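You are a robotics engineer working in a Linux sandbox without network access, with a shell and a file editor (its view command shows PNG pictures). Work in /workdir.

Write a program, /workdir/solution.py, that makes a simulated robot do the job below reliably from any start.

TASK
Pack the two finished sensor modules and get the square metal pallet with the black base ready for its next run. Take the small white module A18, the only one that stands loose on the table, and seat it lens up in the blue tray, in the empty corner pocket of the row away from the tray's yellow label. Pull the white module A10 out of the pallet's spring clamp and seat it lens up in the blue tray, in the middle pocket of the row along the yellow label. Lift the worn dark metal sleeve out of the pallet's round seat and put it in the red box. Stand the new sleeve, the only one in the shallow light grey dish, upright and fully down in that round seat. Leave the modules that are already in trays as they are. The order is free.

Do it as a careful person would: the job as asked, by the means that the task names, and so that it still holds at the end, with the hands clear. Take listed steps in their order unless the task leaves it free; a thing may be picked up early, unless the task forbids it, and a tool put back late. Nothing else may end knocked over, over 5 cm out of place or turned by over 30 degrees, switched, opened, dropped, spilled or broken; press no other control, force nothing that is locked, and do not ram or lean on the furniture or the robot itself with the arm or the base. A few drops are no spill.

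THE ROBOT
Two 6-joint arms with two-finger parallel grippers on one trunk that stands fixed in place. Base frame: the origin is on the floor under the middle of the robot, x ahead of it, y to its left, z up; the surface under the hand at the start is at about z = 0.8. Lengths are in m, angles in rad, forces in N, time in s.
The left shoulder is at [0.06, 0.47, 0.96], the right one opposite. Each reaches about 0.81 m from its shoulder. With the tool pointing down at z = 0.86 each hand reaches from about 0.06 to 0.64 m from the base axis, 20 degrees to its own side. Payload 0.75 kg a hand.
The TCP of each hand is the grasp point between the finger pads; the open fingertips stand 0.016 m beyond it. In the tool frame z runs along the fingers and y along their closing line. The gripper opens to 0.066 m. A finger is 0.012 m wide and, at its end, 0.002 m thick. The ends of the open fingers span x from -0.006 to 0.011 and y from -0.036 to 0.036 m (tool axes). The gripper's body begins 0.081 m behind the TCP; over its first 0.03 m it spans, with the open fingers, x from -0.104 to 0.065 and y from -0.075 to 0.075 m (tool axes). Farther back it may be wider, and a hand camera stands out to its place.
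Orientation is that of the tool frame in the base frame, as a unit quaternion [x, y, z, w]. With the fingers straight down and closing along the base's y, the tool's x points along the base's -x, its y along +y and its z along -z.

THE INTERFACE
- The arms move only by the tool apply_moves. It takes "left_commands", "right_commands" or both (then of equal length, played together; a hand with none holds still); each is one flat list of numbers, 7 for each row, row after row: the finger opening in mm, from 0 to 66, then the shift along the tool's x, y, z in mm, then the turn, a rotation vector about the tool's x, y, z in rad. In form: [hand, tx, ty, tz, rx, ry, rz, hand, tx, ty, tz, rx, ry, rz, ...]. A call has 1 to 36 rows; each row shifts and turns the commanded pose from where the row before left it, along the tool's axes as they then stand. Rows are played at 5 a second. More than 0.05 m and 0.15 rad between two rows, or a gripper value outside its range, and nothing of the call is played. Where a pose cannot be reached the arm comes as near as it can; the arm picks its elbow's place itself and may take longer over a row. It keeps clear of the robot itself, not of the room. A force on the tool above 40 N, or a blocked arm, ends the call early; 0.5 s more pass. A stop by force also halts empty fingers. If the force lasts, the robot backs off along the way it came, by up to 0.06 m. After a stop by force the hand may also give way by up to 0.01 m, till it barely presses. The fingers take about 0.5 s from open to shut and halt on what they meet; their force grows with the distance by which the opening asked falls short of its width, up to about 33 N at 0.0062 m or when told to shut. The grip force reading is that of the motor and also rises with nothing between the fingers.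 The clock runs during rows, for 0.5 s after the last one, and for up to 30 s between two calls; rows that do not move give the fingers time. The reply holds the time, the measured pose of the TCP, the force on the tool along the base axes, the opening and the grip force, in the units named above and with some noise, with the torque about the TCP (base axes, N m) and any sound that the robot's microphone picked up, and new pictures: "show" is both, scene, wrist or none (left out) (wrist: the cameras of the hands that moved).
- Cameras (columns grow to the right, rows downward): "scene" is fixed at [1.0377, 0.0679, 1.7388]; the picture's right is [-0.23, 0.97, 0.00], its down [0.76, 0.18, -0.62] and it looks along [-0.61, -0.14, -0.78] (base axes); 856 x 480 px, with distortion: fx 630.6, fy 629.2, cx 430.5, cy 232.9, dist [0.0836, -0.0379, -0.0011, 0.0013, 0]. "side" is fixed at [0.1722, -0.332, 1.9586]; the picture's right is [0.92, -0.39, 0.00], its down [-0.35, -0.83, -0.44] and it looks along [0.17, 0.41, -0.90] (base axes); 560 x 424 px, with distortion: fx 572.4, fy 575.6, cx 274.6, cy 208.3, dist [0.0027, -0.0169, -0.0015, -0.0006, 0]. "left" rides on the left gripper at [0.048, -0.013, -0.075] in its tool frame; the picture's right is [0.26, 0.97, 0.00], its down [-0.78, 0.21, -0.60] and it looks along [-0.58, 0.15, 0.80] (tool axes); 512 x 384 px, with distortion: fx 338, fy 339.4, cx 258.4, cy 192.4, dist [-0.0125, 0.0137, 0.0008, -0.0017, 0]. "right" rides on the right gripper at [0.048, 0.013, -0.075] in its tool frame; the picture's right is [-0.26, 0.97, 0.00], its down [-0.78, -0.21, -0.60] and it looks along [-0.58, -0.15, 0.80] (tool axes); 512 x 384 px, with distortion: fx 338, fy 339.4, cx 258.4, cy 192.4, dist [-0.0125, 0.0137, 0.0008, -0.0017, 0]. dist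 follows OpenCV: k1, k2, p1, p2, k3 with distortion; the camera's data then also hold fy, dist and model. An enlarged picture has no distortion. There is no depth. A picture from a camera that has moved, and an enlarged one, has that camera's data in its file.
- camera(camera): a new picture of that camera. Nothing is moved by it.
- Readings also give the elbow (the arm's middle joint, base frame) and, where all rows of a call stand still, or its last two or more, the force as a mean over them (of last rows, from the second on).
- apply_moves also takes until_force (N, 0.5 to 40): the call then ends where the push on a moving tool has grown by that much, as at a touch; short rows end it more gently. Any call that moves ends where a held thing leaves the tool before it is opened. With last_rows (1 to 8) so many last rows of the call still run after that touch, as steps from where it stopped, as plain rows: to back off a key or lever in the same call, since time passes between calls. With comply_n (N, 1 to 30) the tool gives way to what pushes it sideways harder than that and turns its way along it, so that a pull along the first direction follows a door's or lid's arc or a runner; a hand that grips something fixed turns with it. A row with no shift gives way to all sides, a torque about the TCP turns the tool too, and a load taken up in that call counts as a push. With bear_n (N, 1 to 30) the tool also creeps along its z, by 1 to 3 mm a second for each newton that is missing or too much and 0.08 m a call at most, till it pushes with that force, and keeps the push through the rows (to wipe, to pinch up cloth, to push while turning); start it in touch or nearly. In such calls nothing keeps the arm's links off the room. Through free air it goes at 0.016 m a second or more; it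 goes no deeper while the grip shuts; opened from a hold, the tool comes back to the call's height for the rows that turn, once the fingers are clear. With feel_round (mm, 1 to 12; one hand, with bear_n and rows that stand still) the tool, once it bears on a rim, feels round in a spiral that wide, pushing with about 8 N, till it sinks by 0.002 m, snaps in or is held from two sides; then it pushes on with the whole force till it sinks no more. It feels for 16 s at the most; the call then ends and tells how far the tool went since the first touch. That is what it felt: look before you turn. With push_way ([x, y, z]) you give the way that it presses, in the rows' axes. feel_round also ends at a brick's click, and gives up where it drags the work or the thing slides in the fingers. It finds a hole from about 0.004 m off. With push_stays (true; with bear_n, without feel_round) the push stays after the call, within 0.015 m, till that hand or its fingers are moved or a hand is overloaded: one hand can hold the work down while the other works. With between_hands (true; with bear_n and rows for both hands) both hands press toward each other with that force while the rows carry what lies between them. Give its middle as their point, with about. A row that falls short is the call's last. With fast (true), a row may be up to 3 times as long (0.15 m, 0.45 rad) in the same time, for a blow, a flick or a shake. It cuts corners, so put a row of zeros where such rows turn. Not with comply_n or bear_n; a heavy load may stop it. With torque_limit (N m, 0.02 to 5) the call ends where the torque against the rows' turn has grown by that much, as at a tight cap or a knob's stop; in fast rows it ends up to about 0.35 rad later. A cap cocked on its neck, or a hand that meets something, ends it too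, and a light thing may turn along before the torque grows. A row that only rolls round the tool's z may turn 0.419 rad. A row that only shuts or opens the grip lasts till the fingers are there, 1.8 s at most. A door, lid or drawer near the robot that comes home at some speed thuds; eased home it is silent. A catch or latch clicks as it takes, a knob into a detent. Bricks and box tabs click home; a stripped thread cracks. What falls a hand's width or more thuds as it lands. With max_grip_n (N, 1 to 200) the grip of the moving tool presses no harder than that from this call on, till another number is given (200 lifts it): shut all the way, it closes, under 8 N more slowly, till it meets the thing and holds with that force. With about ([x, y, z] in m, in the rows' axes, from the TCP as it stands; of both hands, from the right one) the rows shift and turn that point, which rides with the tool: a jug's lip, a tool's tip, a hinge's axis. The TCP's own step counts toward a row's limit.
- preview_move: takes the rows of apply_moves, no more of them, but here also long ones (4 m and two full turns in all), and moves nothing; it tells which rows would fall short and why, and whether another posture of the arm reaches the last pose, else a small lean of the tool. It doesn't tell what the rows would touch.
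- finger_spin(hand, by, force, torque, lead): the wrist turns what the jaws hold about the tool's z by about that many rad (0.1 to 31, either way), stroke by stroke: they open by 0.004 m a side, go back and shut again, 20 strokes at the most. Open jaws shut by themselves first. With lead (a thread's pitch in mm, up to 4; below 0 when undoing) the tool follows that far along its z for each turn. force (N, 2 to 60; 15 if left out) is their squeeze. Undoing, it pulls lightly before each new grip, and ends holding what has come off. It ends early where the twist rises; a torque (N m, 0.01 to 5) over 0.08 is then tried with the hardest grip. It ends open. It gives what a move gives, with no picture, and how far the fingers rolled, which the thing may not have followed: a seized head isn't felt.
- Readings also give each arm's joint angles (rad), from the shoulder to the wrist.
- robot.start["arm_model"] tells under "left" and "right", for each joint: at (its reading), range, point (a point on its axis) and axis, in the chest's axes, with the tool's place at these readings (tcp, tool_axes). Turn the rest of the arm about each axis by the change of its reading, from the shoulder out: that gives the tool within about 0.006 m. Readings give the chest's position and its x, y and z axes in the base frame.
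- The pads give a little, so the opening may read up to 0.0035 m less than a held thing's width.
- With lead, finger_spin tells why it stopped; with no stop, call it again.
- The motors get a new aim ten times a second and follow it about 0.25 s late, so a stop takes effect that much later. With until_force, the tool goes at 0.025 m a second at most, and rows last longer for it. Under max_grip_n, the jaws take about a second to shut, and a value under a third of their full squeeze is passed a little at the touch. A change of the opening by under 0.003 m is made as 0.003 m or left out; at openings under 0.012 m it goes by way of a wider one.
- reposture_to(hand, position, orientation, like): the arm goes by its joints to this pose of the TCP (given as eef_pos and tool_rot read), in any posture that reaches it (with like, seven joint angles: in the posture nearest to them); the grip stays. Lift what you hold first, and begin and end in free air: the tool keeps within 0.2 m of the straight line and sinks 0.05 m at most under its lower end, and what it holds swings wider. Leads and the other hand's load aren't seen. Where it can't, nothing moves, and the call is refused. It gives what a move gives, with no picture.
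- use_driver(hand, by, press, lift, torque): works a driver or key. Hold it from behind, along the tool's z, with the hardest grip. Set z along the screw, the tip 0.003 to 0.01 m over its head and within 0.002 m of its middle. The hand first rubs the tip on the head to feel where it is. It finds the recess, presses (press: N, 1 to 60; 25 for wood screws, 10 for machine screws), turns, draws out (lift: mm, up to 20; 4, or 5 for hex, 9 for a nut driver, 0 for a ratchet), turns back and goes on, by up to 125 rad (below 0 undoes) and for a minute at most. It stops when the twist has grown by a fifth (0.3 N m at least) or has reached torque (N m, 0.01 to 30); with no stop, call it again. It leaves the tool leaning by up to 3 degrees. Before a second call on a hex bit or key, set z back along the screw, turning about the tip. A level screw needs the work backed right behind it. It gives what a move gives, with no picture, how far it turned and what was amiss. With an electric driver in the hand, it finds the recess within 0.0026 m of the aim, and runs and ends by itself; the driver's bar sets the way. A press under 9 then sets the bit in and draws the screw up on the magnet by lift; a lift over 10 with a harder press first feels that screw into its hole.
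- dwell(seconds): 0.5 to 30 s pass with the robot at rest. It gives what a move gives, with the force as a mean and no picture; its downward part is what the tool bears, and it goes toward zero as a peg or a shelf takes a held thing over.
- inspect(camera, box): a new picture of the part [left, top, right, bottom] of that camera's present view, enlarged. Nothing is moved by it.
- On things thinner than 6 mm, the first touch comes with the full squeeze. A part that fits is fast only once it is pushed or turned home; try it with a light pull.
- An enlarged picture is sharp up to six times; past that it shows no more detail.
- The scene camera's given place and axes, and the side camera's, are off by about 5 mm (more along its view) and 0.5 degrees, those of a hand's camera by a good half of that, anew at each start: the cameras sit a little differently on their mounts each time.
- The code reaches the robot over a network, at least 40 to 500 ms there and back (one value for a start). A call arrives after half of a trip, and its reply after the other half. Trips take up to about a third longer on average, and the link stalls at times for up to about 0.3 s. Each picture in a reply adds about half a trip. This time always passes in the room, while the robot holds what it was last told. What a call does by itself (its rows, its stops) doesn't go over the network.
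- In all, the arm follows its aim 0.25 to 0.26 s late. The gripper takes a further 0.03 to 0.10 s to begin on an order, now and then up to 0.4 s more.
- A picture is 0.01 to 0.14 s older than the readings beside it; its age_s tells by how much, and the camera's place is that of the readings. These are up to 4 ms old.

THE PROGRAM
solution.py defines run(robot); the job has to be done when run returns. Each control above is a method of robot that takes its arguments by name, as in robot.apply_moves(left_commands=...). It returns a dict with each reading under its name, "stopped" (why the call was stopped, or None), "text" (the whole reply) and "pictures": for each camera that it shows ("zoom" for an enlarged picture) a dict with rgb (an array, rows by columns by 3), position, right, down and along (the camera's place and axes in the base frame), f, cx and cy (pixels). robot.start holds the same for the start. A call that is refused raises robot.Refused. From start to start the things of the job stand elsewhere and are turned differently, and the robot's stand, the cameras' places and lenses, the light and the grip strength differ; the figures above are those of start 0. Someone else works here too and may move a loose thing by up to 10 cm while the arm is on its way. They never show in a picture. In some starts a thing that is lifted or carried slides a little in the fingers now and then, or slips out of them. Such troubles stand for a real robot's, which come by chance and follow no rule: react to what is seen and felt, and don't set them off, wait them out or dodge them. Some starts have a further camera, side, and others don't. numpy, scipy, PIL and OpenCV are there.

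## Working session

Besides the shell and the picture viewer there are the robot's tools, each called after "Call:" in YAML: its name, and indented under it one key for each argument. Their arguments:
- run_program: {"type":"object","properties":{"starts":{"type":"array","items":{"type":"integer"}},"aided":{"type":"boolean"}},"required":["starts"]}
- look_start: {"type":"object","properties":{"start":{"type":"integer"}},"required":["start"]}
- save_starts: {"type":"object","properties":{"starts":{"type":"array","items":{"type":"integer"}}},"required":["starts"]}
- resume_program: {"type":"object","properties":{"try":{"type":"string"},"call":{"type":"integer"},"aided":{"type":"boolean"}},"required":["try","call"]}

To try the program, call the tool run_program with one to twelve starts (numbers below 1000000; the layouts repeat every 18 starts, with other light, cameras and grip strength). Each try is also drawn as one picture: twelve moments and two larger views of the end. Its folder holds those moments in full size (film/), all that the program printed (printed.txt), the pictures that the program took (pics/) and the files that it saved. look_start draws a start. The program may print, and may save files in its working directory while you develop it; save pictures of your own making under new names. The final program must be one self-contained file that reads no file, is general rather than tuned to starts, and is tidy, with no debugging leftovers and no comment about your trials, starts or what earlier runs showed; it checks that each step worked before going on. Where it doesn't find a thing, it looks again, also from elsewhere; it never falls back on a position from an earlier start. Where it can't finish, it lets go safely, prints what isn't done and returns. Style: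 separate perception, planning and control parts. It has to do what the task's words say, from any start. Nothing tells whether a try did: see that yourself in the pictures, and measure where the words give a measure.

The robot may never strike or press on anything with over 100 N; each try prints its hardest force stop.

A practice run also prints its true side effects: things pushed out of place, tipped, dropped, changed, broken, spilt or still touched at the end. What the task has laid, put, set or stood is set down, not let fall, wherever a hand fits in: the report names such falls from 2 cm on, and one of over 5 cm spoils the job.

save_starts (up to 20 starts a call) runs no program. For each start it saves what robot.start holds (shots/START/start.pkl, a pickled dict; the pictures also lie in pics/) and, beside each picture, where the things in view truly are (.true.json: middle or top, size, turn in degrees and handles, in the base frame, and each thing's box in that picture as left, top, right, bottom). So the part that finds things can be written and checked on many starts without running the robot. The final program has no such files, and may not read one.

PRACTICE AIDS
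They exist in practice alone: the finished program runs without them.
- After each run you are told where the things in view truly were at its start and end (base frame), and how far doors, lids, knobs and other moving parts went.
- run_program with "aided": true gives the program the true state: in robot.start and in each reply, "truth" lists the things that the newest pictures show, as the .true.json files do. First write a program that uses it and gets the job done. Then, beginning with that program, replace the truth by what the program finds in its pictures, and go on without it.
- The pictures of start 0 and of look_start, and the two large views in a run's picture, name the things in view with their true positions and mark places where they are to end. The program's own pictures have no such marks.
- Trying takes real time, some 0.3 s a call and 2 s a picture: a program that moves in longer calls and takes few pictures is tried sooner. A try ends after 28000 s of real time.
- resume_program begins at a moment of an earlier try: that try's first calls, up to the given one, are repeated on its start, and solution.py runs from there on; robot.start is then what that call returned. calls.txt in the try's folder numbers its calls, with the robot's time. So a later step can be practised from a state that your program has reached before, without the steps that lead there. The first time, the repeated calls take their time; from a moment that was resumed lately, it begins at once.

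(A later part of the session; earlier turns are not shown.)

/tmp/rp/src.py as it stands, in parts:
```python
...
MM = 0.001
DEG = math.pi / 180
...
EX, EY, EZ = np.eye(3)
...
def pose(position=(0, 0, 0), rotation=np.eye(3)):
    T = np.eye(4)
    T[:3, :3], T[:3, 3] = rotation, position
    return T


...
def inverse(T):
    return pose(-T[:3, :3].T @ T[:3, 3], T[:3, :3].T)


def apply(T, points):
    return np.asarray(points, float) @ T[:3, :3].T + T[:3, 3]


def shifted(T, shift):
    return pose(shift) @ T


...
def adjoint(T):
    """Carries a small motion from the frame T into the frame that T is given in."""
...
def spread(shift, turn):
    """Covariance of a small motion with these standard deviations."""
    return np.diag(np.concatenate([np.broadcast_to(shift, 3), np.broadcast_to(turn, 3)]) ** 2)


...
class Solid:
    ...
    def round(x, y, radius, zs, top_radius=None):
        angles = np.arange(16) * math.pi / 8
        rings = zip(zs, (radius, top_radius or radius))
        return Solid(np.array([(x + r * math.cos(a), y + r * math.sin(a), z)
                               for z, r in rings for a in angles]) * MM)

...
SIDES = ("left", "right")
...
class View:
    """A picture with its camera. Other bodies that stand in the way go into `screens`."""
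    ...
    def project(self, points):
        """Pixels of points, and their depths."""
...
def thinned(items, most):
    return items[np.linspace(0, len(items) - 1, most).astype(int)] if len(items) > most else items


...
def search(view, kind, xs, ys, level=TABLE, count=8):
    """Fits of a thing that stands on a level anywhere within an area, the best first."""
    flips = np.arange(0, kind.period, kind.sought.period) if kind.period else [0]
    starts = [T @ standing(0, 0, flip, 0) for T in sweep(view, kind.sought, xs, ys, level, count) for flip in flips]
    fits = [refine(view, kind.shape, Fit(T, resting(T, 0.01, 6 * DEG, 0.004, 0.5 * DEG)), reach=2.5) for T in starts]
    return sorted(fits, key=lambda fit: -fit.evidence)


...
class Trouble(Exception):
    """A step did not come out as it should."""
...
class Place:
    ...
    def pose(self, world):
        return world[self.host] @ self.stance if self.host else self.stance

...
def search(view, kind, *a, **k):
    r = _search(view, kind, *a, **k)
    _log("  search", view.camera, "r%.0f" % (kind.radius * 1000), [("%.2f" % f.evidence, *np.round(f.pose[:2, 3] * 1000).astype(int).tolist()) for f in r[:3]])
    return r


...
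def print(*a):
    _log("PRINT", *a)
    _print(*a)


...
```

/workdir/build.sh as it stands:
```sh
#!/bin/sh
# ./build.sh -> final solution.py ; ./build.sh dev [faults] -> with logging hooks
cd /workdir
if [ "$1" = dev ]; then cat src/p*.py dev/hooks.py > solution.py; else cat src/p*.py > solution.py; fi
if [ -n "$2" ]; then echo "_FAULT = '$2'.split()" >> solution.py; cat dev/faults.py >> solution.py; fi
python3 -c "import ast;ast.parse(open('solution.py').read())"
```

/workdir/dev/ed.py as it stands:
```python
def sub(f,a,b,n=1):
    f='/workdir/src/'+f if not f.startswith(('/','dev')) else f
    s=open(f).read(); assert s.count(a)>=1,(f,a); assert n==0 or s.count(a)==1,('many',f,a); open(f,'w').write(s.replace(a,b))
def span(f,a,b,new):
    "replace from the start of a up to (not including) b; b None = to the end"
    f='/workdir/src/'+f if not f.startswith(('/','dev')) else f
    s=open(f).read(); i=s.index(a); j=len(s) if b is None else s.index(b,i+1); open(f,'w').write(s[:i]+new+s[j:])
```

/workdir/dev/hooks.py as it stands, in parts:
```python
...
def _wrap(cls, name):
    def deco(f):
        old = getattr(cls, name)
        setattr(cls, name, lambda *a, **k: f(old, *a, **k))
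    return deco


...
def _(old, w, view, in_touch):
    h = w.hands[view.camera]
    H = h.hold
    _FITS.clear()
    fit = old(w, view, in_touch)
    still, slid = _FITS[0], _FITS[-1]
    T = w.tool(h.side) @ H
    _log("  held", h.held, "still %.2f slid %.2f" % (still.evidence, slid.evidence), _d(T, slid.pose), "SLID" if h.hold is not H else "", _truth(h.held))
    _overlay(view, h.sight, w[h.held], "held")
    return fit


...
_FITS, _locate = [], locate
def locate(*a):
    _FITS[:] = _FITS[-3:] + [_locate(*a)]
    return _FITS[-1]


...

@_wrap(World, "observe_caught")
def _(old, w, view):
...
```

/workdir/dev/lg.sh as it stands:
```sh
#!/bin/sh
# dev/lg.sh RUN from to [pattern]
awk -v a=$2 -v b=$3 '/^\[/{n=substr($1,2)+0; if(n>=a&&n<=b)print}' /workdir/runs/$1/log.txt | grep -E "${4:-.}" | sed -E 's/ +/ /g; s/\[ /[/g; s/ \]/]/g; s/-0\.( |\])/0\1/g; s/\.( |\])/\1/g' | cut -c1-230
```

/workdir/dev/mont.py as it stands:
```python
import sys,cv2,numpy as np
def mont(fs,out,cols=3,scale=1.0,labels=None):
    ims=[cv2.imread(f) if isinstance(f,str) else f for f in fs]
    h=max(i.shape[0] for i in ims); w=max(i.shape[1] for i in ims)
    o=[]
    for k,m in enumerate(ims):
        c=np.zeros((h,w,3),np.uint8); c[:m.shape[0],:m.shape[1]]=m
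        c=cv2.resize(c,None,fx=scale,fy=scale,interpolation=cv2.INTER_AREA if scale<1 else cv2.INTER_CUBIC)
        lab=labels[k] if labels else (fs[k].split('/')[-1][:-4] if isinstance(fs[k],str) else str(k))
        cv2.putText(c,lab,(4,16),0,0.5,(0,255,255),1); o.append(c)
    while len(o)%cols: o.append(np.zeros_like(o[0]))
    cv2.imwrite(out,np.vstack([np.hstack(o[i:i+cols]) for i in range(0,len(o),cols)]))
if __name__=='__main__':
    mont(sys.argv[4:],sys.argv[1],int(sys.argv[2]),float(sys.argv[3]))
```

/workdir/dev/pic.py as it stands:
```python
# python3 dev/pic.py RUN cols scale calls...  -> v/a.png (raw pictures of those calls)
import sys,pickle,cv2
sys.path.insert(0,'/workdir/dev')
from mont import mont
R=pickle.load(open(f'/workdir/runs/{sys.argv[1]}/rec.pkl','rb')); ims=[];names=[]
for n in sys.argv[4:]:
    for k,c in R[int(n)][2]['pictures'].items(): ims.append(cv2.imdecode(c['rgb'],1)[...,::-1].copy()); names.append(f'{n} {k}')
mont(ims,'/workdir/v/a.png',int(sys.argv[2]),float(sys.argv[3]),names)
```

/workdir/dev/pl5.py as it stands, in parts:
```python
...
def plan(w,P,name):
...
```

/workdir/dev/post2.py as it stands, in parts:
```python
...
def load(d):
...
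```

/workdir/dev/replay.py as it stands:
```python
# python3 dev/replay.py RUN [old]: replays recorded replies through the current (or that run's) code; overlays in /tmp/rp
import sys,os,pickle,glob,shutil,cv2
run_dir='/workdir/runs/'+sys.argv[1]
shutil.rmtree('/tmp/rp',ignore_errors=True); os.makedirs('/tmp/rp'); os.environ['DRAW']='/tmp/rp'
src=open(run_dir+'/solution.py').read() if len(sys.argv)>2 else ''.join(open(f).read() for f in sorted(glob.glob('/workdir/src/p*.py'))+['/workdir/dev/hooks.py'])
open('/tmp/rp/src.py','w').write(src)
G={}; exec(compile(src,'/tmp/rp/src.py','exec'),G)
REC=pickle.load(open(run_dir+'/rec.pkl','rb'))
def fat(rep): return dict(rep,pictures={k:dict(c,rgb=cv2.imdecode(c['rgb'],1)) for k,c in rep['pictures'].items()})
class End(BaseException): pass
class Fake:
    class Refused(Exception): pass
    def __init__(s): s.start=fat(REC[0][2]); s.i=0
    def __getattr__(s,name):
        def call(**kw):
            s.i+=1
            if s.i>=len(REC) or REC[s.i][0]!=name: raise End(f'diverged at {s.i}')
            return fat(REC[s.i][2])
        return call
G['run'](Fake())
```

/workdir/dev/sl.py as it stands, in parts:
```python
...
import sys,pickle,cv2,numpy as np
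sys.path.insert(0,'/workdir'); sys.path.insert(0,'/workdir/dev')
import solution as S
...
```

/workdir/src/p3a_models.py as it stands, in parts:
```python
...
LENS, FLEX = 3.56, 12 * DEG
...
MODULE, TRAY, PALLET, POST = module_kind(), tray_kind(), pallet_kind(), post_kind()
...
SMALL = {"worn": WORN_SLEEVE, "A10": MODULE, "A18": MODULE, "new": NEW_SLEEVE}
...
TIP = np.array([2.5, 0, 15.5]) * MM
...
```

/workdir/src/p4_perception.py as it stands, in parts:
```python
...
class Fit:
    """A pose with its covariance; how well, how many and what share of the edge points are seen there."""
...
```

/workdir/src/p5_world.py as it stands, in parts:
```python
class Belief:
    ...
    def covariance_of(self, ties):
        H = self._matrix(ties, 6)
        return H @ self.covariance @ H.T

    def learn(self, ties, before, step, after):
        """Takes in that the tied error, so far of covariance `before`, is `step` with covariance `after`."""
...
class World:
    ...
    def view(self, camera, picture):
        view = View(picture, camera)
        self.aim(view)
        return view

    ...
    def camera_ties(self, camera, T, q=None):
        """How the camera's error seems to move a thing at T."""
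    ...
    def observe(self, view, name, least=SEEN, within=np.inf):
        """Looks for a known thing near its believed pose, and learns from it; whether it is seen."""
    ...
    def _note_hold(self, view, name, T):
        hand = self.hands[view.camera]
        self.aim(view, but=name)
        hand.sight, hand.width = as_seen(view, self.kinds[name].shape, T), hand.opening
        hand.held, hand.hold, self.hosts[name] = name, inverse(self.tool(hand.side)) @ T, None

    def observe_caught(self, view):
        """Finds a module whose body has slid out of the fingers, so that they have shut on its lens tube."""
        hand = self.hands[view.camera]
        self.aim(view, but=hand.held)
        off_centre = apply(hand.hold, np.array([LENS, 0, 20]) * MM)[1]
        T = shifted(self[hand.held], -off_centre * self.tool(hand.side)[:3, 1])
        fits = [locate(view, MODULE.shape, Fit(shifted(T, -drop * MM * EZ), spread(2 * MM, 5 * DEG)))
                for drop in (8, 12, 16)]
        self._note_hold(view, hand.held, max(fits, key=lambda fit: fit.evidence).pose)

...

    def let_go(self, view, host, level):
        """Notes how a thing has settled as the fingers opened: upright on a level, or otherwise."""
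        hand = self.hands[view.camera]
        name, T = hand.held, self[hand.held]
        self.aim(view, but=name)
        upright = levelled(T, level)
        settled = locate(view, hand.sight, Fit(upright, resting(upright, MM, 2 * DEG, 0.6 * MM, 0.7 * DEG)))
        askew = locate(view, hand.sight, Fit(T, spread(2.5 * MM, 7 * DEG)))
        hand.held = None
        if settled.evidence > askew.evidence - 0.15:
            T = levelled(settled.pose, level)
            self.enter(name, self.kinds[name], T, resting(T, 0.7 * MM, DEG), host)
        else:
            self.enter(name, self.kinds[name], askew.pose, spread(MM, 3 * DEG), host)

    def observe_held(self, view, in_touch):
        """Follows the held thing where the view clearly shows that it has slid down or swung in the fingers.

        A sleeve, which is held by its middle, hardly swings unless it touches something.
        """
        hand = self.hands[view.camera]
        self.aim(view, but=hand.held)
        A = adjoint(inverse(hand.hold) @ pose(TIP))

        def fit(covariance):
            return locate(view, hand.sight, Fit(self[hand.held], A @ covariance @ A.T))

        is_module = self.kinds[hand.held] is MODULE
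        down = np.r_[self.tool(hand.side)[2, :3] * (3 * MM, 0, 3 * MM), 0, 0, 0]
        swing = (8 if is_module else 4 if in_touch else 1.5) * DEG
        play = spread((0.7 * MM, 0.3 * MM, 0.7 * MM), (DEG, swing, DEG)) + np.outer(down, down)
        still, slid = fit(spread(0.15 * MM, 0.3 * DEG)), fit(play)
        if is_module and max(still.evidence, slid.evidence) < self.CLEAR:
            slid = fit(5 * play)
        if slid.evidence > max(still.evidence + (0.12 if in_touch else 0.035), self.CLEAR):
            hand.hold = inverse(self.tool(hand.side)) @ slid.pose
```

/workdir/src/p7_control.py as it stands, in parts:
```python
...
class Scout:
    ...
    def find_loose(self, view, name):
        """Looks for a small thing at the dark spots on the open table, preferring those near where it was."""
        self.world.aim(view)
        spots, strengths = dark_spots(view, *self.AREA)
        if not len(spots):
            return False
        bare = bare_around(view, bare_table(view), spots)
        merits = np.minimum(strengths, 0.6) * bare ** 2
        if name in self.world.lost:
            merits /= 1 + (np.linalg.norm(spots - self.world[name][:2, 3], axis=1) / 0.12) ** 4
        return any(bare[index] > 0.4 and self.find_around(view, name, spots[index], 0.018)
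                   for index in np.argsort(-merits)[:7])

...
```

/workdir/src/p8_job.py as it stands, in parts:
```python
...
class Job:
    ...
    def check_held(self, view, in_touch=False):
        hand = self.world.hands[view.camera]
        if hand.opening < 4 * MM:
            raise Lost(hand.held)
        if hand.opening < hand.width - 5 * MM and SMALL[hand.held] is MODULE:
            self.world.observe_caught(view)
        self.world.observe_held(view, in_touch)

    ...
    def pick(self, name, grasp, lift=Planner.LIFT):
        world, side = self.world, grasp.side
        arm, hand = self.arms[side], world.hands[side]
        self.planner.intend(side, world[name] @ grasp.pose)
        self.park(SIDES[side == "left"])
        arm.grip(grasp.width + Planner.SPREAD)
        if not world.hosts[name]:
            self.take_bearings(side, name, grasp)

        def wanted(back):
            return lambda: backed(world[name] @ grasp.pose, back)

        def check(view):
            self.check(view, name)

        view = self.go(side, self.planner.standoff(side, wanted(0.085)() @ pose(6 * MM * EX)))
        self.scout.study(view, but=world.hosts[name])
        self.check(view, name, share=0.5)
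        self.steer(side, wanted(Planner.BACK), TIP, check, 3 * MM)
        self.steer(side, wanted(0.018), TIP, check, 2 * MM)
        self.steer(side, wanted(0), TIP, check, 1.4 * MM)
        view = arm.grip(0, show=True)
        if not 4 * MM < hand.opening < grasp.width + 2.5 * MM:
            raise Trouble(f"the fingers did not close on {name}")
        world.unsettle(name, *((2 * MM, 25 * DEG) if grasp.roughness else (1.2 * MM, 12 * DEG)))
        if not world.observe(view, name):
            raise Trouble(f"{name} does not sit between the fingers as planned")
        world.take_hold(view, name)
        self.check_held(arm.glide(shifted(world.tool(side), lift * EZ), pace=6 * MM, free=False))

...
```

```bash
cd /workdir; dev/lg.sh 027_start122 93 106 "obs .. new|obs .. dish|HOLD|STEER|move"; timeout 550 python3 dev/replay.py 027_start122 2>&1 | tail -1; ls /tmp/rp | grep -E "^10[3-6]"
```

```text
[93] move r t=375 rows 11 open 29.7 F [6.6 6 1.1]
[94] move r t=384 rows 30 open 29.7 F [2.2 1.1 0.2]
[95] move l t=385 rows 2 open 27.6 F [0 -0.8 0.4]
[96] move l t=393 rows 36 open 27.6 F [-22 18.1 -3.3]
[97] move l t=395 rows 4 open 27.6 F [-2.2 0.7 -0.6]
[97] obs le dish sc 0.74 n 179 sh 0.68 sd 19.9 chi 0 inn [1.5 1.7 -2.1 0.4 -0.1 0.5] 
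[97] obs le new sc 0.69 n 47 sh 1.00 sd 0.8 chi 2 inn [-0.8 0 0.1 0.2 0 0] 
[98] move l t=399 rows 10 open 27.6 F [14.1 -10.8 2.9]
[98] obs le dish sc 0.71 n 155 sh 0.59 sd 1.4 chi 0 inn [0 -0.2 0.1 0.1 0.1 0] 
[98] obs le new sc 0.66 n 39 sh 1.00 sd 0.6 chi 0 inn [0 -0.1 0.1 0.1 0 0] 
[99] move l t=402 rows 7 open 27.6 F [-16.5 12.1 -2.2]
[99] obs le dish sc 0.70 n 155 sh 0.59 sd 0.9 chi 0 inn [0.1 0 -0.1 0.1 0.1 0] 
[99] obs le new sc 0.66 n 43 sh 1.00 sd 0.6 chi 0 inn [-0.1 0 0.2 0.1 0 0] 
[99] STEER 2 miss [-1 0.8 -0.9]
[100] move l t=405 rows 10 open 27.6 F [13.8 -9.8 2.5]
[100] obs le dish sc 0.71 n 164 sh 0.62 sd 1.7 chi 0 inn [0.3 0.2 -0.2 0 0.1 0.1] 
[100] obs le new sc 0.56 n 36 sh 1.00 sd 0.6 chi 0 inn [0 -0.2 0.1 0.1 0 0] 
[101] move l t=408 rows 7 open 27.6 F [-3.8 2.7 -0.6]
[101] obs le dish sc 0.72 n 158 sh 0.60 sd 0.9 chi 0 inn [0 0 -0.1 0.1 0.1 0] 
[101] obs le new sc 0.54 n 35 sh 1.00 sd 0.6 chi 0 inn [0 -0.1 0 0 0 0] 
[101] STEER 2 miss [0.5 0.3 -0.6]
[102] move l t=411 rows 8 open 27.6 F [1.8 -1.9 1.3]
[102] obs le dish sc 0.71 n 164 sh 0.62 sd 1.3 chi 0 inn [0.1 0.2 0 0.1 0 -0.1] 
[102] obs le new sc 0.37 n 43 sh 1.00 sd 0.6 chi 0 inn [-0.1 0.1 0.2 0 0 0] 
[103] move l t=414 rows 7 open 27.6 F [11.7 -8.9 0.3]
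[103] obs le dish sc 0.72 n 148 sh 0.56 sd 0.9 chi 0 inn [-0.1 0 0.1 0 0 0] 
[103] obs le new sc 0.33 n 45 sh 1.00 sd 0.6 chi 0 inn [0 0.1 0.3 0 0 0] 
[104] move l t=418 rows 12 open 27.6 F [3.8 -1.7 1.6]
[104] obs le dish sc 0.71 n 154 sh 0.58 sd 0.9 chi 0 inn [0.1 -0.1 -0.1 0 0 0] 
[104] obs le new sc 0.34 n 42 sh 1.00 sd 0.6 chi 0 inn [0 0.1 0.2 0 0 0] 
[104] STEER 3 miss [-0.7 0.3 0]
[105] move l t=421 rows 2 open 13.6 F [-0.1 1.2 1.3]
[105] obs le new sc 0.22 n 38 sh 1.00 sd 1.4 chi 10 inn [1.4 3.8 -0.2 -0.2 0.1 0] 
[105] HOLD new n 21 mid [2.8 -3.5 18.2] axis [24.4 -0.3 -51.8]
[106] move l t=424 rows 12 open 13.6 F [12.8 -9.4 -1]
Not done: the new sleeve in the round seat
103_dish.jpg
103_new.jpg
104_dish.jpg
104_new.jpg
105_hold.jpg
105_new.jpg
106_held.jpg
```

```bash
cd /workdir; python3 - <<'E'
import cv2,numpy as np
ims=[cv2.imread(f'/tmp/rp/{n}.jpg') for n in ('104_new','105_new','106_held')]
ims=[cv2.resize(i[140:400,400:700],None,fx=1.5,fy=1.5) for i in ims]
ims=[np.clip((i/255.)**0.6*255,0,255).astype(np.uint8) for i in ims]
cv2.imwrite('v/a.png',np.hstack(ims))
E
```

```text
(no output)
```

View /workdir/v/a.png

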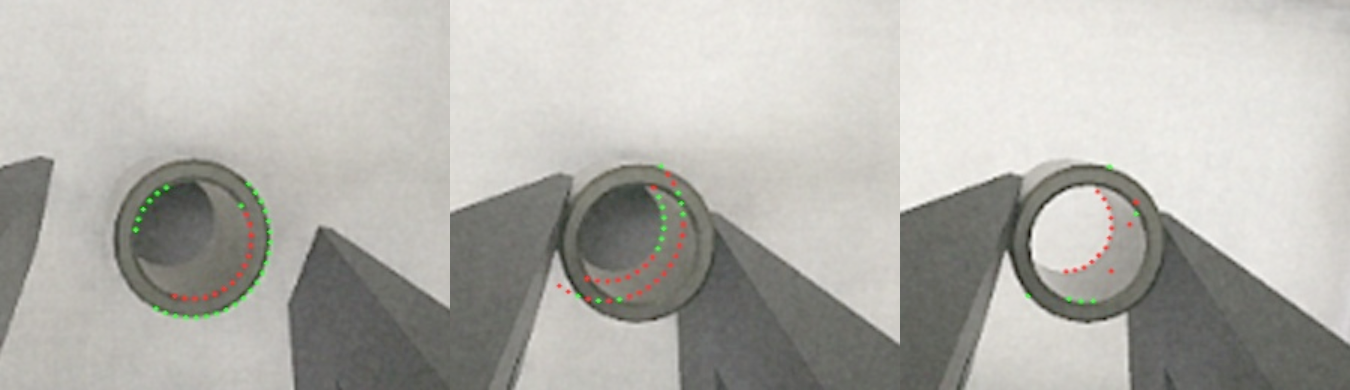

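```bash
cd /workdir; cat src/p2_shape.py | sed -n 1,104p; cat > dev/ins.py <<'E'
import sys,re,glob,numpy as np
num=lambda s:[float(x) for x in re.findall(r'-?\d+\.?\d*',s)]
Y={}
for run in sys.argv[1:]:
  for d in sorted(glob.glob(f'/workdir/runs/{run}_start*')):
    L=open(d+'/log.txt').read().split('\n'); plan=None; out=[]; rim=0
    for l in L:
        if 'PLAN' in l and ' w ' in l: plan=l
        m=re.search(r'HOLD (\w+) n (\d+) mid \[(.*?)\] axis \[(.*?)\]',l)
        if m and ' r 0.0' in plan and 'w 10' not in plan:
            mid,ax=num(m[3]),num(m[4]); Y.setdefault(m[1],[]).append(mid[1])
            if m[1]=='new': out.append('%s n%s y%.1f t%.0f'%(plan.split()[3][0],m[2],mid[1],np.degrees(np.arcsin(np.radians(ax[0]))))); rim=0
        m=re.search(r'held new .*true \[(.*?)\] tilt (\d+)',l)
        if m:
            t=num(m[1])
            if abs(t[0])<8 and abs(t[1])<8 and 14<=t[2]<=15: rim+=1; last=(t,m[2])
        if 'PUT new' in l: out.append('rim %d'%rim+(' %s'%(last,) if rim>1 else ''))
    if any(o.startswith('rim') and int(o.split()[1])>1 for o in out) or not any(o.startswith('rim') for o in out): print(d[-12:],out)
for k,v in Y.items(): print(k,len(v),'mean %.2f sd %.2f'%(np.mean(v),np.std(v)),np.round(np.sort(v)[[0,1,2,-3,-2,-1]],1))
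E
python3 dev/ins.py 022 023 026 027
```

```text
# ======================================================================== shapes

# How the colour (log RGB) inside an edge differs from the colour outside; zeros if not known.
ANY = np.zeros(3)
BRIGHT = unit([1, 1, 1])
DARK = -BRIGHT
GREEN = unit([-0.8, 0.7, -0.1])
DEEP_GREEN = unit([-1, -0.4, -0.7])
BLUE = unit([-1, -0.2, 0.7])
YELLOW = unit([1, 0.5, -0.8])
RED = unit([0.5, -0.8, -0.8])
# Some edges only show where their outward side faces the eye, others only where it faces away.
NEAR, FAR = 1, -1


class Shape:
    """What a thing looks like: points along its edges, and the bodies that can hide them.

    Each edge keeps the `detail` in force when it was added: how wide the feature is that it bounds.
    """

    def __init__(self, spacing):
        self.spacing = spacing
        self.detail = 100
        self.rows = np.zeros((0, 14))
        self.solids = []
        self.barrels = []
        self.patches = []

    @staticmethod
    def _rows(points, along, outward, tone, only=0, detail=100):
        parts = np.broadcast_arrays(points * MM, unit(along), unit(outward), tone)
        return np.c_[np.hstack(parts), np.tile((only, detail * MM), (len(points), 1))]

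    def _add(self, *edge):
        self.rows = np.vstack([self.rows, self._rows(*edge, self.detail)])

    def _count(self, length):
        return max(2, round(length / self.spacing))

    def line(self, a, b, outward=EZ, tone=ANY, trim=0.5, only=0):
        a, b = np.array(a, float), np.array(b, float)
        length = np.linalg.norm(b - a)
        count = self._count(length - 2 * trim)
        steps = trim + (np.arange(count) + 0.5) / count * (length - 2 * trim)
        self._add(a + steps[:, None] * unit(b - a), b - a, outward, tone, only)

    def rectangle(self, xs, ys, z, tone=ANY, trim=0.5, below=False, sides="xXyY", only=0):
        """The outline of a level face; with below, the lower edges of four upright faces."""
        (x0, x1), (y0, y1) = xs, ys
        edges = {"x": ((x0, y0, z), (x0, y1, z), -EX), "X": ((x1, y0, z), (x1, y1, z), EX),
                 "y": ((x0, y0, z), (x1, y0, z), -EY), "Y": ((x0, y1, z), (x1, y1, z), EY)}
        for a, b, outward in (edges[side] for side in sides):
            self.line(a, b, -EZ if below else outward, tone, trim, only)

    def circle(self, x, y, z, radius, tone=ANY, only=0):
        count = max(8, self._count(2 * math.pi * radius))
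        angles = np.arange(count) * 2 * math.pi / count
        radial = np.c_[np.cos(angles), np.sin(angles), np.zeros(count)]
        self._add((x, y, z) + radius * radial, np.cross(EZ, radial), radial, tone, only)

    def corners(self, x, y, zs, tone=ANY):
        """The upright edges of a block about the z axis, where they are part of its outline."""
        for sx, sy in itertools.product((1, -1), repeat=2):
            for outward in (sx * EX, sy * EY):
                self.line((sx * x, sy * y, zs[0]), (sx * x, sy * y, zs[1]), outward, tone, 0, FAR)

    def block(self, xs, ys, zs, top=ANY, foot=ANY, upright=True, trim=0.5):
        self.solids.append(Solid.box(xs, ys, zs))
        if top is not None:
            self.rectangle(xs, ys, zs[1], top, trim)
        if foot is not None:
            self.rectangle(xs, ys, zs[0], foot, trim, below=True)
        if upright:
            for x, y in itertools.product(xs, ys):
                self.line((x, y, zs[0]), (x, y, zs[1]), EX, ANY, trim)

    def barrel(self, x, y, radius, zs, tone=ANY):
        """An upright cylinder, whose outline depends on where it is seen from."""
        self.solids.append(Solid.round(x, y, radius, zs))
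        self.barrels.append((np.array([x, y, 0.0]) * MM, radius * MM, zs, tone))

    def paint(self, xs, ys, z, hue):
        """A level patch whose colour (log RGB) leans well toward a hue."""
        grid = itertools.product(np.linspace(*xs, 4), np.linspace(*ys, 8), [z])
        self.patches.append((np.array(list(grid)) * MM, hue))

    def edges_from(self, eye):
        """Rows of (point, direction, outward, tone, near or far, detail) as seen from the eye."""
        rows = [self.rows]
        for centre, radius, (z0, z1), tone in self.barrels:
            toward = (eye - centre) * (1, 1, 0)
            cosine = radius / max(np.linalg.norm(toward), 1e-6)
            if cosine > 0.7:
                continue
            count = self._count(z1 - z0)
            heights = z0 + (np.arange(count) + 0.5) / count * (z1 - z0)
            for sine in (math.sqrt(1 - cosine ** 2), -math.sqrt(1 - cosine ** 2)):
                outward = cosine * unit(toward) + sine * np.cross(EZ, unit(toward))
                points = (centre + radius * outward) / MM + heights[:, None] * EZ
                rows.append(self._rows(points, EZ, outward, tone))
        return np.vstack(rows)
/023_start87 ['r n68 y0.1 t-40', "rim 2 ([0.0, 1.0, 15.0], '2')"]
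/023_start89 ['l n49 y-0.2 t35', "rim 5 ([0.0, 0.0, 15.0], '9')"]
/023_start91 []
/023_start93 ['l n75 y-0.0 t0', "rim 2 ([1.0, -1.0, 15.0], '1')"]
026_start107 ['l n42 y-0.1 t35', "rim 8 ([1.0, 0.0, 15.0], '4')"]
026_start109 ['l n78 y0.0 t0', "rim 2 ([0.0, -1.0, 15.0], '3')"]
026_start110 ['l n79 y0.1 t0', "rim 2 ([2.0, -2.0, 15.0], '0')"]
026_start111 ['l n66 y0.2 t0', "rim 3 ([-1.0, 0.0, 15.0], '4')"]
027_start107 ['l n41 y-0.3 t35', "rim 4 ([1.0, -2.0, 15.0], '2')"]
027_start122 ['l n21 y-3.5 t25']
worn 39 mean 0.16 sd 0.15 [-0.2 -0.2 -0.1  0.4  0.4  0.5]
A10 48 mean -0.02 sd 0.16 [-0.4 -0.3 -0.3  0.2  0.2  0.2]
A18 50 mean -0.04 sd 0.15 [-0.5 -0.4 -0.3  0.2  0.2  0.2]
new 39 mean -0.04 sd 0.58 [-3.5 -0.3 -0.3  0.2  0.2  0.3]
```

```bash
cd /workdir; dev/lg.sh 027_start122 186 208 "obs .. new|try|search|PRINT|TRUTH|PLAN|LETGO" | cut -c1-170 | head -30;  dev/lg.sh 027_start122 350 379 "obs .. new|try|search|PRINT|TRUTH|PLAN|LETGO" | cut -c1-170 | head -30; python3 dev/pic.py 027_start122 3 0.8 187 188 359 378 357 358; cat runs/02[2367]_start*/log.txt | grep "held " | awk '{m=($5>$7)?$5:$7; if(m<0.25)c[$3]++; n[$3]++} END{for(k in n)print k,n[k],c[k]}'; for f in runs/02[2367]_start*/log.txt; do awk -v f=$f '/ held /{m=($5>$7)?$5:$7; if(m<0.25)c[$3]++} END{for(k in c)print f,k,c[k]}' $f; done
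```

```text
[187] TRUTH new was held [449 93 866] [452 92 862] tilt 7 yaw 176.0
[187] LETGO new settled 0.45 askew 0.48 [-0.1 -1.5 1.8 0.2 0 0] [-0.2 -0.9 -0.3 2.7 -0.6 0] true [-1 1 15] tilt 7
[188] TRUTH new moved [452 92 862] [462 77 857] tilt 104 yaw -120.0
[188] obs le new sc 0.16 n 32 sh 1.00 sd 0.9 chi 1 inn [0 0 0 0 0 0] UNSEEN
[188] obs le new sc 0.18 n 31 sh 1.00 sd 7.0 chi 0 inn [0 0 0 0 0 0] UNSEEN
[188] PRINT new is not where it was
[197] search scene r7 [('0.21', 466, 27), ('0.16', 388, 14), ('0.13', 396, 153)]
[198] search scene r7 [('0.01', 395, 164), ('0.00', 401, 171), ('0.00', 369, 152)]
[199] search scene r7 [('0.03', 332, 78), ('-0.00', 305, 88), ('-0.01', 304, 61)]
[200] search scene r7 [('0.16', 606, 88), ('0.07', 601, 76), ('0.06', 624, 89)]
[201] search scene r7 [('0.16', 499, 5), ('0.00', 477, 8), ('-0.00', 485, -12)]
[202] search scene r7 [('0.08', 483, -38), ('0.05', 500, -25), ('0.03', 491, -25)]
[203] search scene r7 [('0.10', 614, 196), ('0.05', 602, 183), ('0.03', 616, 174)]
[204] search scene r7 [('0.13', 608, 92), ('0.07', 628, 70), ('0.06', 641, 71)]
[207] search side r7 [('0.42', 400, 137), ('0.23', 388, 63), ('0.21', 391, 75)]
[207] obs si new sc 0.50 n 38 sh 0.75 sd 10.0 chi 0 inn [-0.1 -0.1 -0.1 0 0 0] 
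[207] PLAN new none
[207] PRINT new cannot be taken where it seems to be
[350] search side r7 [('0.07', 242, 131), ('0.06', 235, 149), ('0.04', 255, 143)]
[351] search side r7 [('0.00', 496, 38), ('0.00', 496, 43)]
[352] search side r7 [('0.00', 496, 75), ('0.00', 496, 79)]
[353] search side r7 [('0.28', 348, 308), ('0.19', 358, 300), ('0.09', 358, 295)]
[354] search side r7 [('0.36', 660, 253), ('0.33', 640, 234), ('0.11', 646, 266)]
[354] obs si new sc 0.32 n 45 sh 1.00 sd 10.1 chi 1 inn [0.2 -0.2 0 0 0 0] 
[354] PLAN new left w 15 tilt -20 r 0.0 to pallet [454.6 94.5 845.5] yaw -90
[358] obs le new sc 0.05 n 116 sh 1.00 sd 4.4 chi 2 inn [0 0 0 0 0 0] UNSEEN
[358] obs le new sc 0.32 n 113 sh 1.00 sd 8.0 chi 4 inn [-5.3 2.1 -9.6 -0.5 1 -0.2] 
[359] obs le new sc 0.14 n 115 sh 1.00 sd 3.2 chi 2 inn [0 0 0 0 0 0] UNSEEN
[359] obs le new sc 0.15 n 113 sh 1.00 sd 7.3 chi 1 inn [0 0 0 0 0 0] UNSEEN
[359] PRINT new is not where it was
[364] search scene r7 [('0.18', 668, 251), ('0.13', 651, 234), ('0.10', 670, 266)]
[365] search scene r7 [('0.12', 612, 196), ('0.06', 602, 183), ('0.04', 580, 200)]
[366] search scene r7 [('-0.02', 658, 127), ('-0.02', 658, 137), ('-0.03', 658, 148)]
[367] search scene r7 [('0.11', 612, 196), ('0.08', 614, 204), ('0.07', 601, 183)]
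[368] search scene r7 [('0.02', 661, 92), ('0.01', 659, 83), ('-0.01', 681, 95)]
[369] search scene r7 [('-0.03', 618, 154), ('-0.03', 619, 129), ('-0.03', 618, 139)]
[371] PLAN new left w 15 tilt -20 r 0.0 to pallet [454.5 94.5 845.4] yaw -60
[376] obs le new sc 0.30 n 63 sh 1.00 sd 7.7 chi 7 inn [-6.7 5 5.2 -17.3 -13.9 0] 
[377] obs le new sc 0.24 n 98 sh 0.85 sd 6.9 chi 22 inn [-1.7 -22.9 8 -1.9 -0.1 0.1] 
[378] obs le new sc -0.05 n 113 sh 1.00 sd 2.3 chi 2 inn [0 0 0 0 0 0] UNSEEN
[378] obs le new sc 0.09 n 114 sh 1.00 sd 7.2 chi 11 inn [0 0 0 0 0 0] UNSEEN
[378] PRINT new is not where it was
pk10 3 
A18 369 
new 478 70
the 2 
A10 378 17
pk18 8 
worn 240 
runs/026_start107/log.txt A10 17
runs/027_start122/log.txt new 70
```

View /workdir/v/a.png

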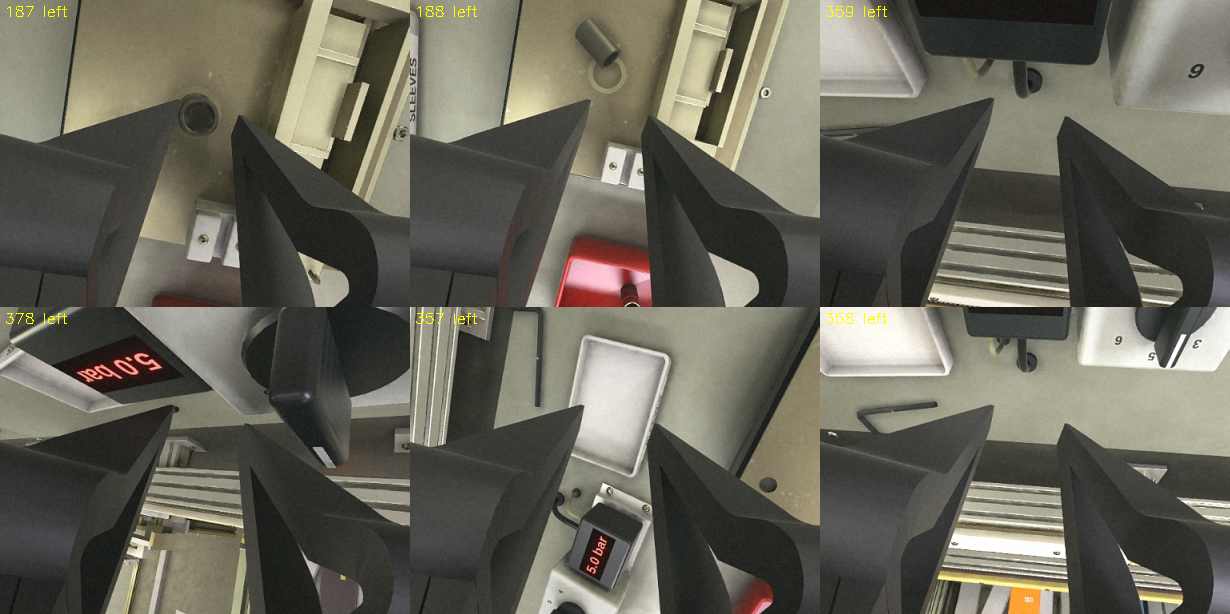

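```bash
cd /workdir; python3 - <<'E'
import sys
sys.path.insert(0,'/workdir/dev')
from ed import *
span('p5_world.py','    def observe_caught(self, view):','    def let_go(','''    def _feel(self, ties, axis, shift):
        """Takes in that a touch has shown the tied error's shift along one axis."""
        before = self.belief.covariance_of(ties) + spread(0.5 * MM, 0.1 * DEG)
        gain = before[axis] / (before[axis, axis] + (0.3 * MM) ** 2)
        self.belief.learn(ties, before, gain * shift, before - np.outer(gain, before[axis]))

    def touch(self, side, level):
        """Learns the arm's error in height from what it holds having met the ground at this level."""
        T = pose(self[self.hands[side].held][:3, 3])
        self._feel(self.camera_ties(side, T), 2, T[2, 3] - level)

    def centre(self, side, name, T):
        """Learns from fingers that have shut on a thing that it is centred, as with the tool at T in its frame."""
        between = self[name] @ T @ pose(TIP)
        ties = {**self.camera_ties(side, between), name: adjoint(inverse(between) @ self[name])}
        self._feel(ties, 1, -(inverse(self.tool(side)) @ between)[1, 3])

''')
sub('p5_world.py','''        if slid.evidence > max(still.evidence + (0.12 if in_touch else 0.035), self.CLEAR):
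            hand.hold = inverse(self.tool(hand.side)) @ slid.pose
''','''        if max(still.evidence, slid.evidence) < self.SEEN or hand.opening < hand.width - 5 * MM:
            self._find_in_hand(view)
        elif slid.evidence > max(still.evidence + (0.12 if in_touch else 0.035), self.CLEAR):
            hand.hold = inverse(self.tool(hand.side)) @ slid.pose

    def _find_in_hand(self, view):
        """Finds the held thing anew. A module may have slid so far that the fingers have shut on its lens tube."""
        hand = self.hands[view.camera]
        kind, tool = self.kinds[hand.held], self.tool(hand.side)
        by_tube = kind is MODULE and hand.opening < 17 * MM
        off_centre = apply(hand.hold, np.array([LENS, 0, 20] if by_tube else [0, 0, 10]) * MM)[1]
        T = shifted(self[hand.held], -off_centre * tool[:3, 1])
        A = adjoint(inverse(T) @ tool @ pose(TIP))
        play = A @ spread((2 * MM, 2 * MM if by_tube else 0.4 * MM, 2 * MM), 4 * DEG) @ A.T
        drops = (8, 12, 16) if hand.opening < hand.width - 5 * MM else (0, 4)
        fit = max((locate(view, kind.shape, Fit(shifted(T, -drop * MM * EZ), play)) for drop in drops),
                  key=lambda fit: fit.evidence)
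        if fit.evidence > self.SEEN:
            self._note_hold(view, hand.held, fit.pose)
''')
sub('p8_job.py','''        if hand.opening < hand.width - 5 * MM and SMALL[hand.held] is MODULE:
            self.world.observe_caught(view)
''','')
sub('p8_job.py','''        if not world.observe(view, name):
            raise Trouble(f"{name} does not sit''','''        if not grasp.roughness:
            world.centre(side, name, grasp.pose)
        if not world.observe(view, name):
            raise Trouble(f"{name} does not sit''')
sub('p7_control.py','''            merits /= 1 + (np.linalg.norm(spots - self.world[name][:2, 3], axis=1) / 0.12) ** 4
        return any(bare[index] > 0.4 and''','''            distances = np.linalg.norm(spots - self.world[name][:2, 3], axis=1)
            merits /= 1 + (distances / 0.12) ** 4
            bare *= (distances < 0.15) | (name == "A18")
        return any(bare[index] > 0.4 and''')
sub('dev/hooks.py','@_wrap(World, "observe_caught")','@_wrap(World, "_find_in_hand")')
sub('dev/hooks.py','''    still, slid = _FITS[0], _FITS[-1]''','''    still, slid = _FITS[0], _FITS[min(1, len(_FITS) - 1)]''')
sub('dev/hooks.py','_FITS[:] = _FITS[-3:] +','_FITS[:] = _FITS[-7:] +')
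E
sed -n 130,221p src/p3a_models.py; sed -n 215,300p src/p4_perception.py; ls dev
```

```text
def dish_kind():
    """From afar its thin rim shows as a bright line, which is wider than the rim itself."""
    kind, line = tub_kind(55, 40, 16, 2.7, 4, BRIGHT), Shape(2.5)
    for grown, tone in ((1.5, BRIGHT), (-4.2, DARK)):
        line.rectangle((-55 - grown, 55 + grown), (-40 - grown, 40 + grown), 16, tone, 6)
    kind.sought, kind.proof = Kind(line, kind.hull, kind.period), 0.48
    return kind


def post_foot(height):
    s = Shape(4)
    s.solids.append(Solid.box((-19, 19), (-19, 19), (0, 620)))
    for face in (EX, -EX, EY, -EY):
        side = np.cross(EZ, face)
        s.line(20 * (face + side) + 8 * EZ, 20 * (face + side) + height * EZ)
        for sign in (1, -1):
            foot = 20 * face + sign * 4.2 * side
            s.line(foot + 10 * EZ, foot + height * EZ, sign * side, DARK)
    s.spacing = 1.5
    s.rectangle((-20.4, 20.4), (-50.8, 50.8), 4, BRIGHT, sides="yY")
    for sign in (1, -1):
        s.rectangle((-20.4, 20.4), sorted((sign * 20, sign * 50.8)), 4, BRIGHT, sides="xX")
    return s


def post_kind():
    """The tall post on the bench, with its terminal box on the side of +x."""
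    s = post_foot(160)
    s.spacing = 4
    s.block((20.3, 121.9), (-26.4, 16.8), (205, 325), trim=6)
    kind = Kind(s, [Solid.box((-20, 20), (-20, 20), (0, 640)), Solid.box((20, 125), (-50, 20), (185, 345)),
                    Solid.box((20, 80), (-55, 10), (0, 640)), Solid.box((-20, 20), (-50, 50), (0, 4)),
                    Solid.box((-10, 4), (-43, 43), (0, 11))])
    kind.sought = Kind(post_foot(40), [Solid.box((-20, 20), (-50, 50), (0, 20))], math.pi)
    return kind


MODULE, TRAY, PALLET, POST = module_kind(), tray_kind(), pallet_kind(), post_kind()
NEW_SLEEVE, WORN_SLEEVE = sleeve_kind(5.5), sleeve_kind(6.05)
DISH, BOX = dish_kind(), tub_kind(40, 55.5, 33.7, 2, 3, RED)
HOSTS = {"pallet": PALLET, "tray": TRAY, "box": BOX, "dish": DISH}
LARGE = {**HOSTS, "post": POST}
SMALL = {"worn": WORN_SLEEVE, "A10": MODULE, "A18": MODULE, "new": NEW_SLEEVE}

# Places on the things, each in the frame of its thing.
POCKETS = {(row, place): standing(row * 27 * MM, place * 54 * MM, -90 * DEG, 5 * MM)
           for row in (-1, 1) for place in (-1, 0, 1)}
CLAMP = standing(-29.9 * MM, -3.9 * MM, -90 * DEG, 58.8 * MM)
SEAT, PALLET_TOP = standing(21 * MM, 12 * MM, 0, 47 * MM), standing(55 * MM, -28 * MM, 0, 47 * MM)
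FLOORS = {"dish": 4.2 * MM, "box": 3 * MM, "tray": 5 * MM, "pallet": 47 * MM, None: 0.0}

# The gripper, in the tool's frame. TIP lies between the fingertips.
TIP = np.array([2.5, 0, 15.5]) * MM


def finger_solids(opening):
    solids = []
    for sign in (1, -1):
        tip = [(x, y, 15.5) for x in (-2.4, 7.5) for y in (0, 1.8)]
        knee = [(x, y, -41) for x in (-22, 19) for y in (5.5, 26)]
        root = list(itertools.product((-27, 30), (4, 26), (-44, -82)))
        for corners in (tip + knee, knee + root):
            solids.append(Solid((np.array(corners) * MM + opening / 2 * EY) * (1, sign, 1)))
    return solids


def finger_shape(opening):
    """The outlines of the fingers as the hand's camera sees them."""
    s = Shape(1.2)
    for sign in (1, -1):
        inner, outer, back, edge, shoulder = (
            (np.array(point) + (opening / MM / 2 - 0.08) * EY) * (1, sign, 1)
            for point in ((-2.18, 0, 15.16), (7.31, 0, 15.16), (-12.9, 3.02, -14), (7.31, 3.04, 15.16),
                          (13.18, 15.82, -14)))
        s.line(inner, outer, -sign * EY, DARK, 1)
        s.line(inner, back, (-1, -sign, 0), DARK, 1)
        s.line(edge, shoulder, (1, sign, 1), DARK, 1)
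    return s


def palm_solids(side):
    """The rail, the wrist, the block on its bracket and the small camera."""
    camera_y = -13 if side == "left" else 13
    rail = [(x, y, z) for z in (-81, -103) for sign in (1, -1)
            for x, y in ((-24, sign * 75), (22, sign * 75), (-34, sign * 20), (28, sign * 20))]
    block = [(x, y, z) for y in (-23, 23) for x, z in ((-104, -96), (-64, -113), (-74, -141), (-115, -123))]
    return [Solid(np.array(rail) * MM), Solid(np.array(block) * MM),
            Solid.box((-70, 24), (-20, 20), (-115, -138)), Solid.round(0, 0, 34, (-103, -215)),
            Solid.box((42, 63), (camera_y - 10, camera_y + 10), (-74, -94))]


PLATFORM = Solid.box((-200, 172), (-610, 610), (780, 836))
        size = np.ptp(np.clip(outline.pixels, 0, view.size), axis=0).max() / 2
        blur = float(np.clip(round(min(doubt / 2, size / 12), 0), 1, 3))
        centre = outline.rows[:, :3].mean(axis=0)
        variances, axes = np.linalg.eigh(C[3:, 3:])
        found = best_shifts(view, shape, T, 3 * doubt, blur, 2)
        for variance, axis in zip(variances[1:], axes.T[1:]):
            step = 2.5 * blur / max(size, 10)
            for angle in np.arange(step, min(2.2 * math.sqrt(variance), 8.5 * step), step):
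                for turn in (angle * axis, -angle * axis):
                    about_centre = pose(centre) @ pose(rotation=rot(turn)) @ pose(-centre)
                    found += best_shifts(view, shape, T @ about_centre, 3 * doubt, blur)
        starts += [start for _, start in sorted(found, key=lambda pair: -pair[0])[:3]]
    belief = np.linalg.inv(C)

    def merit(fit):
        step = difference(T, fit.pose)
        return fit.evidence - 0.002 * step @ belief @ step

    return max((refine(view, shape, prior, start, 2 * blur) for start in starts), key=merit)


def overhead(view, xs, ys, z, cell):
    """The view redrawn as if the camera looked straight down, and which of its pixels are real."""
    eye = view.pose[:3, 3]
    x, y = np.meshgrid(np.arange(*xs, cell), np.arange(*ys, cell), indexing="ij")
    pixels, depth = view.project(np.stack([x, y, np.full_like(x, z)], axis=-1))
    shrink = cell * view.focal[0] / max(np.median(depth), 0.1)
    soft = cv2.GaussianBlur(view.rgb, (0, 0), 0.4 * shrink) if shrink > 1.2 else view.rgb
    picture = {"rgb": cv2.remap(soft, pixels.astype(np.float32), None, cv2.INTER_LINEAR),
               "position": eye, "right": EY, "down": EX, "along": -EZ, "f": (eye[2] - z) / cell,
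               "cx": (eye[1] - ys[0]) / cell + 0.5, "cy": (eye[0] - xs[0]) / cell + 0.5}
    real = (view.inside(pixels) & (depth > 0.03)).astype(np.uint8)
    return View(picture), cv2.erode(real, np.ones((7, 7), np.uint8)).astype(np.float32)


def sweep(view, kind, xs, ys, level, count):
    """Tries a thing at every place and turn within an area; the likeliest poses, best first."""
    cell = float(np.clip(kind.radius / 28, 0.9 * MM, 3 * MM))
    rim = kind.radius + 0.02 + kind.middle[2]
    z = level + kind.middle[2]
    flat, real = overhead(view, (xs[0] - rim, xs[1] + rim), (ys[0] - rim, ys[1] + rim), z, cell)
    gx, gy = flat.slopes(1.1)
    pad = int(rim / cell)
    maps = {}

    def likeness_map(sector, tone):
        if (sector, tone) not in maps:
            nx, ny = math.cos(sector * math.pi / 8), math.sin(sector * math.pi / 8)
            across, along = gx * nx + gy * ny, np.linalg.norm(gx * ny - gy * nx, axis=2)
            across = -(across @ np.float32(tone)) if any(tone) else np.linalg.norm(across, axis=2)
            maps[sector, tone] = np.pad(real * (across - along) / (np.abs(across) + along + 0.15), pad)
        return maps[sector, tone]

    tile = 0.35 * (view.pose[2, 3] - z)
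    turns = np.arange(0, kind.period, 3 * cell / kind.radius) if kind.period else [0.0]
    found = []
    borders = [np.linspace(*span, math.ceil((span[1] - span[0]) / tile) + 1) for span in (xs, ys)]
    for (x0, x1), (y0, y1) in itertools.product(*(zip(line, line[1:]) for line in borders)):
        rows, columns = (math.ceil(span / 2 / cell) for span in (x1 - x0, y1 - y0))
        for turn in turns:
            T = standing((x0 + x1) / 2, (y0 + y1) / 2, turn, level)
            outline = Outline(flat, kind.shape, T, most=110, clipped=False)
            sectors = np.round(np.arctan2(*outline.normals.T[::-1]) * 8 / math.pi).astype(int) % 16
            total = np.zeros((2 * rows + 1, 2 * columns + 1), np.float32)
            for (u, v), sector, tone in zip(np.round(outline.pixels).astype(int) + pad, sectors, outline.tones):
                part = likeness_map(sector, tuple(tone))[max(v - rows, 0):v + rows + 1,
                                                         max(u - columns, 0):u + columns + 1]
                if part.shape == total.shape:
                    total += part
            peaks = np.argwhere(total >= cv2.dilate(total, np.ones((9, 9))))
            for i, j in peaks[np.argsort(-total[tuple(peaks.T)])[:count]]:
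                found.append((total[i, j] / max(len(outline), 40),
                              shifted(T, ((i - rows) * cell, (j - columns) * cell, 0))))
    best = []
    for score, T in sorted(found, key=lambda pair: -pair[0]):
        near = [other for other in best if np.linalg.norm(other[:3, 3] - T[:3, 3]) < 0.6 * kind.radius]
        if len(near) < 3 and all(np.linalg.norm(difference(other, T)[3:]) > 25 * DEG for other in near):
            best.append(T)
        if len(best) == count:
            break
    return best


def search(view, kind, xs, ys, level=TABLE, count=8):
    """Fits of a thing that stands on a level anywhere within an area, the best first."""
    flips = np.arange(0, kind.period, kind.sought.period) if kind.period else [0]
an1.py
ask1.py
ba.py
base.py
cov.py
cov2.py
cov3.py
cov4.py
crop.py
d1.py
d2.py
depth.py
dump.py
e1.py
e2.py
e3.py
e4.py
e5.py
ed.py
faults.py
g1.py
g2.py
g3.py
g4.py
g5.py
held0.py
held1.py
held2.py
held3.py
held4.py
hooks.py
ins.py
kin0.py
lg.sh
lib.py
ly1.py
m1.py
m2.py
m3.py
m4.py
m5.py
m6.py
m7.py
module.pkl
mont.py
ms.py
ms2.py
ms3.py
pic.py
pl1.py
pl2.py
pl3.py
pl4.py
pl5.py
plot.py
post2.py
reach.py
replay.py
res.py
s1.py
s2.py
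s3.py
sl.py
sm.sh
t1.py
t2.py
t3.py
t4.py
top1.py
tray.pkl
x1.py
x1a.py
x1b.py
x1c.py
x1d.py
```

```bash
cd /workdir; ./build.sh dev; cat > dev/ax.py <<'E'
import sys,glob,pickle,cv2,numpy as np,math
G={}; exec(''.join(open(f).read() for f in sorted(glob.glob('/workdir/src/p*.py'))),G); globals().update(G)
S=[]
for d in sorted(glob.glob('/workdir/runs/02[367]_start*')):
    O=[o for o in pickle.load(open(d+'/obs.pkl','rb')) if o[1] in('new','worn') and o[2] in SIDES and o[5]>0.3]
    R=None
    for n,name,cam,P,rel,sc,scr in O:
        eye=inverse(rel)[:3,3]; ang=math.degrees(math.atan2(np.linalg.norm(eye[:2]),eye[2]-0.023))
        if ang<32 and eye[2]<0.2:
            R=R or pickle.load(open(d+'/rec.pkl','rb'))
            c=R[n][2]['pictures'].get(cam)
            if c: S.append((d[-12:],n,name,ang,eye[2],c,rel,(P@rel)[2,3],[inverse(P).T@p.T for p in scr][:0]))
pickle.dump(S,open('/tmp/ax.pkl','wb'))
for name in('new','worn'):
    print(name,np.histogram([s[3] for s in S if s[2]==name],[0,5,10,15,20,25,32])[0])
E
python3 dev/ax.py
cat > dev/ax2.py <<'E'
import sys,glob,pickle,cv2,numpy as np,math
sys.path.insert(0,'/workdir/dev')
G={}; exec(''.join(open(f).read() for f in sorted(glob.glob('/workdir/src/p*.py'))),G); globals().update(G)
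from mont import mont
S=pickle.load(open('/tmp/ax.pkl','rb'))
ims=[];names=[]
for name in ('new','worn'):
  L=[s for s in S if s[2]==name and s[4]<0.125]
  L.sort(key=lambda s:s[3])
  for s in thinned(np.array(L,object),24 if name=='new' else 8):
    v=View(dict(s[5],rgb=cv2.imdecode(s[5]['rgb'],1))); T=v.pose@s[6]
    u=np.round(v.project(apply(T,(0,0,0.016)))[0]).astype(int)
    im=np.pad(v.rgb,((60,60),(60,60),(0,0)))[u[1]+10:u[1]+110,u[0]+10:u[0]+110]
    ims.append(np.uint8((im/255)**0.7*255)); names.append('%.0f z%.0f'%(s[3],s[7]*1000))
mont(ims,'/workdir/v/a.png',8,1.6,names)
E
python3 dev/ax2.py
```

```text
new [ 0  8 12 38 34 61]
worn [ 0  0  0 34 45 79]
```

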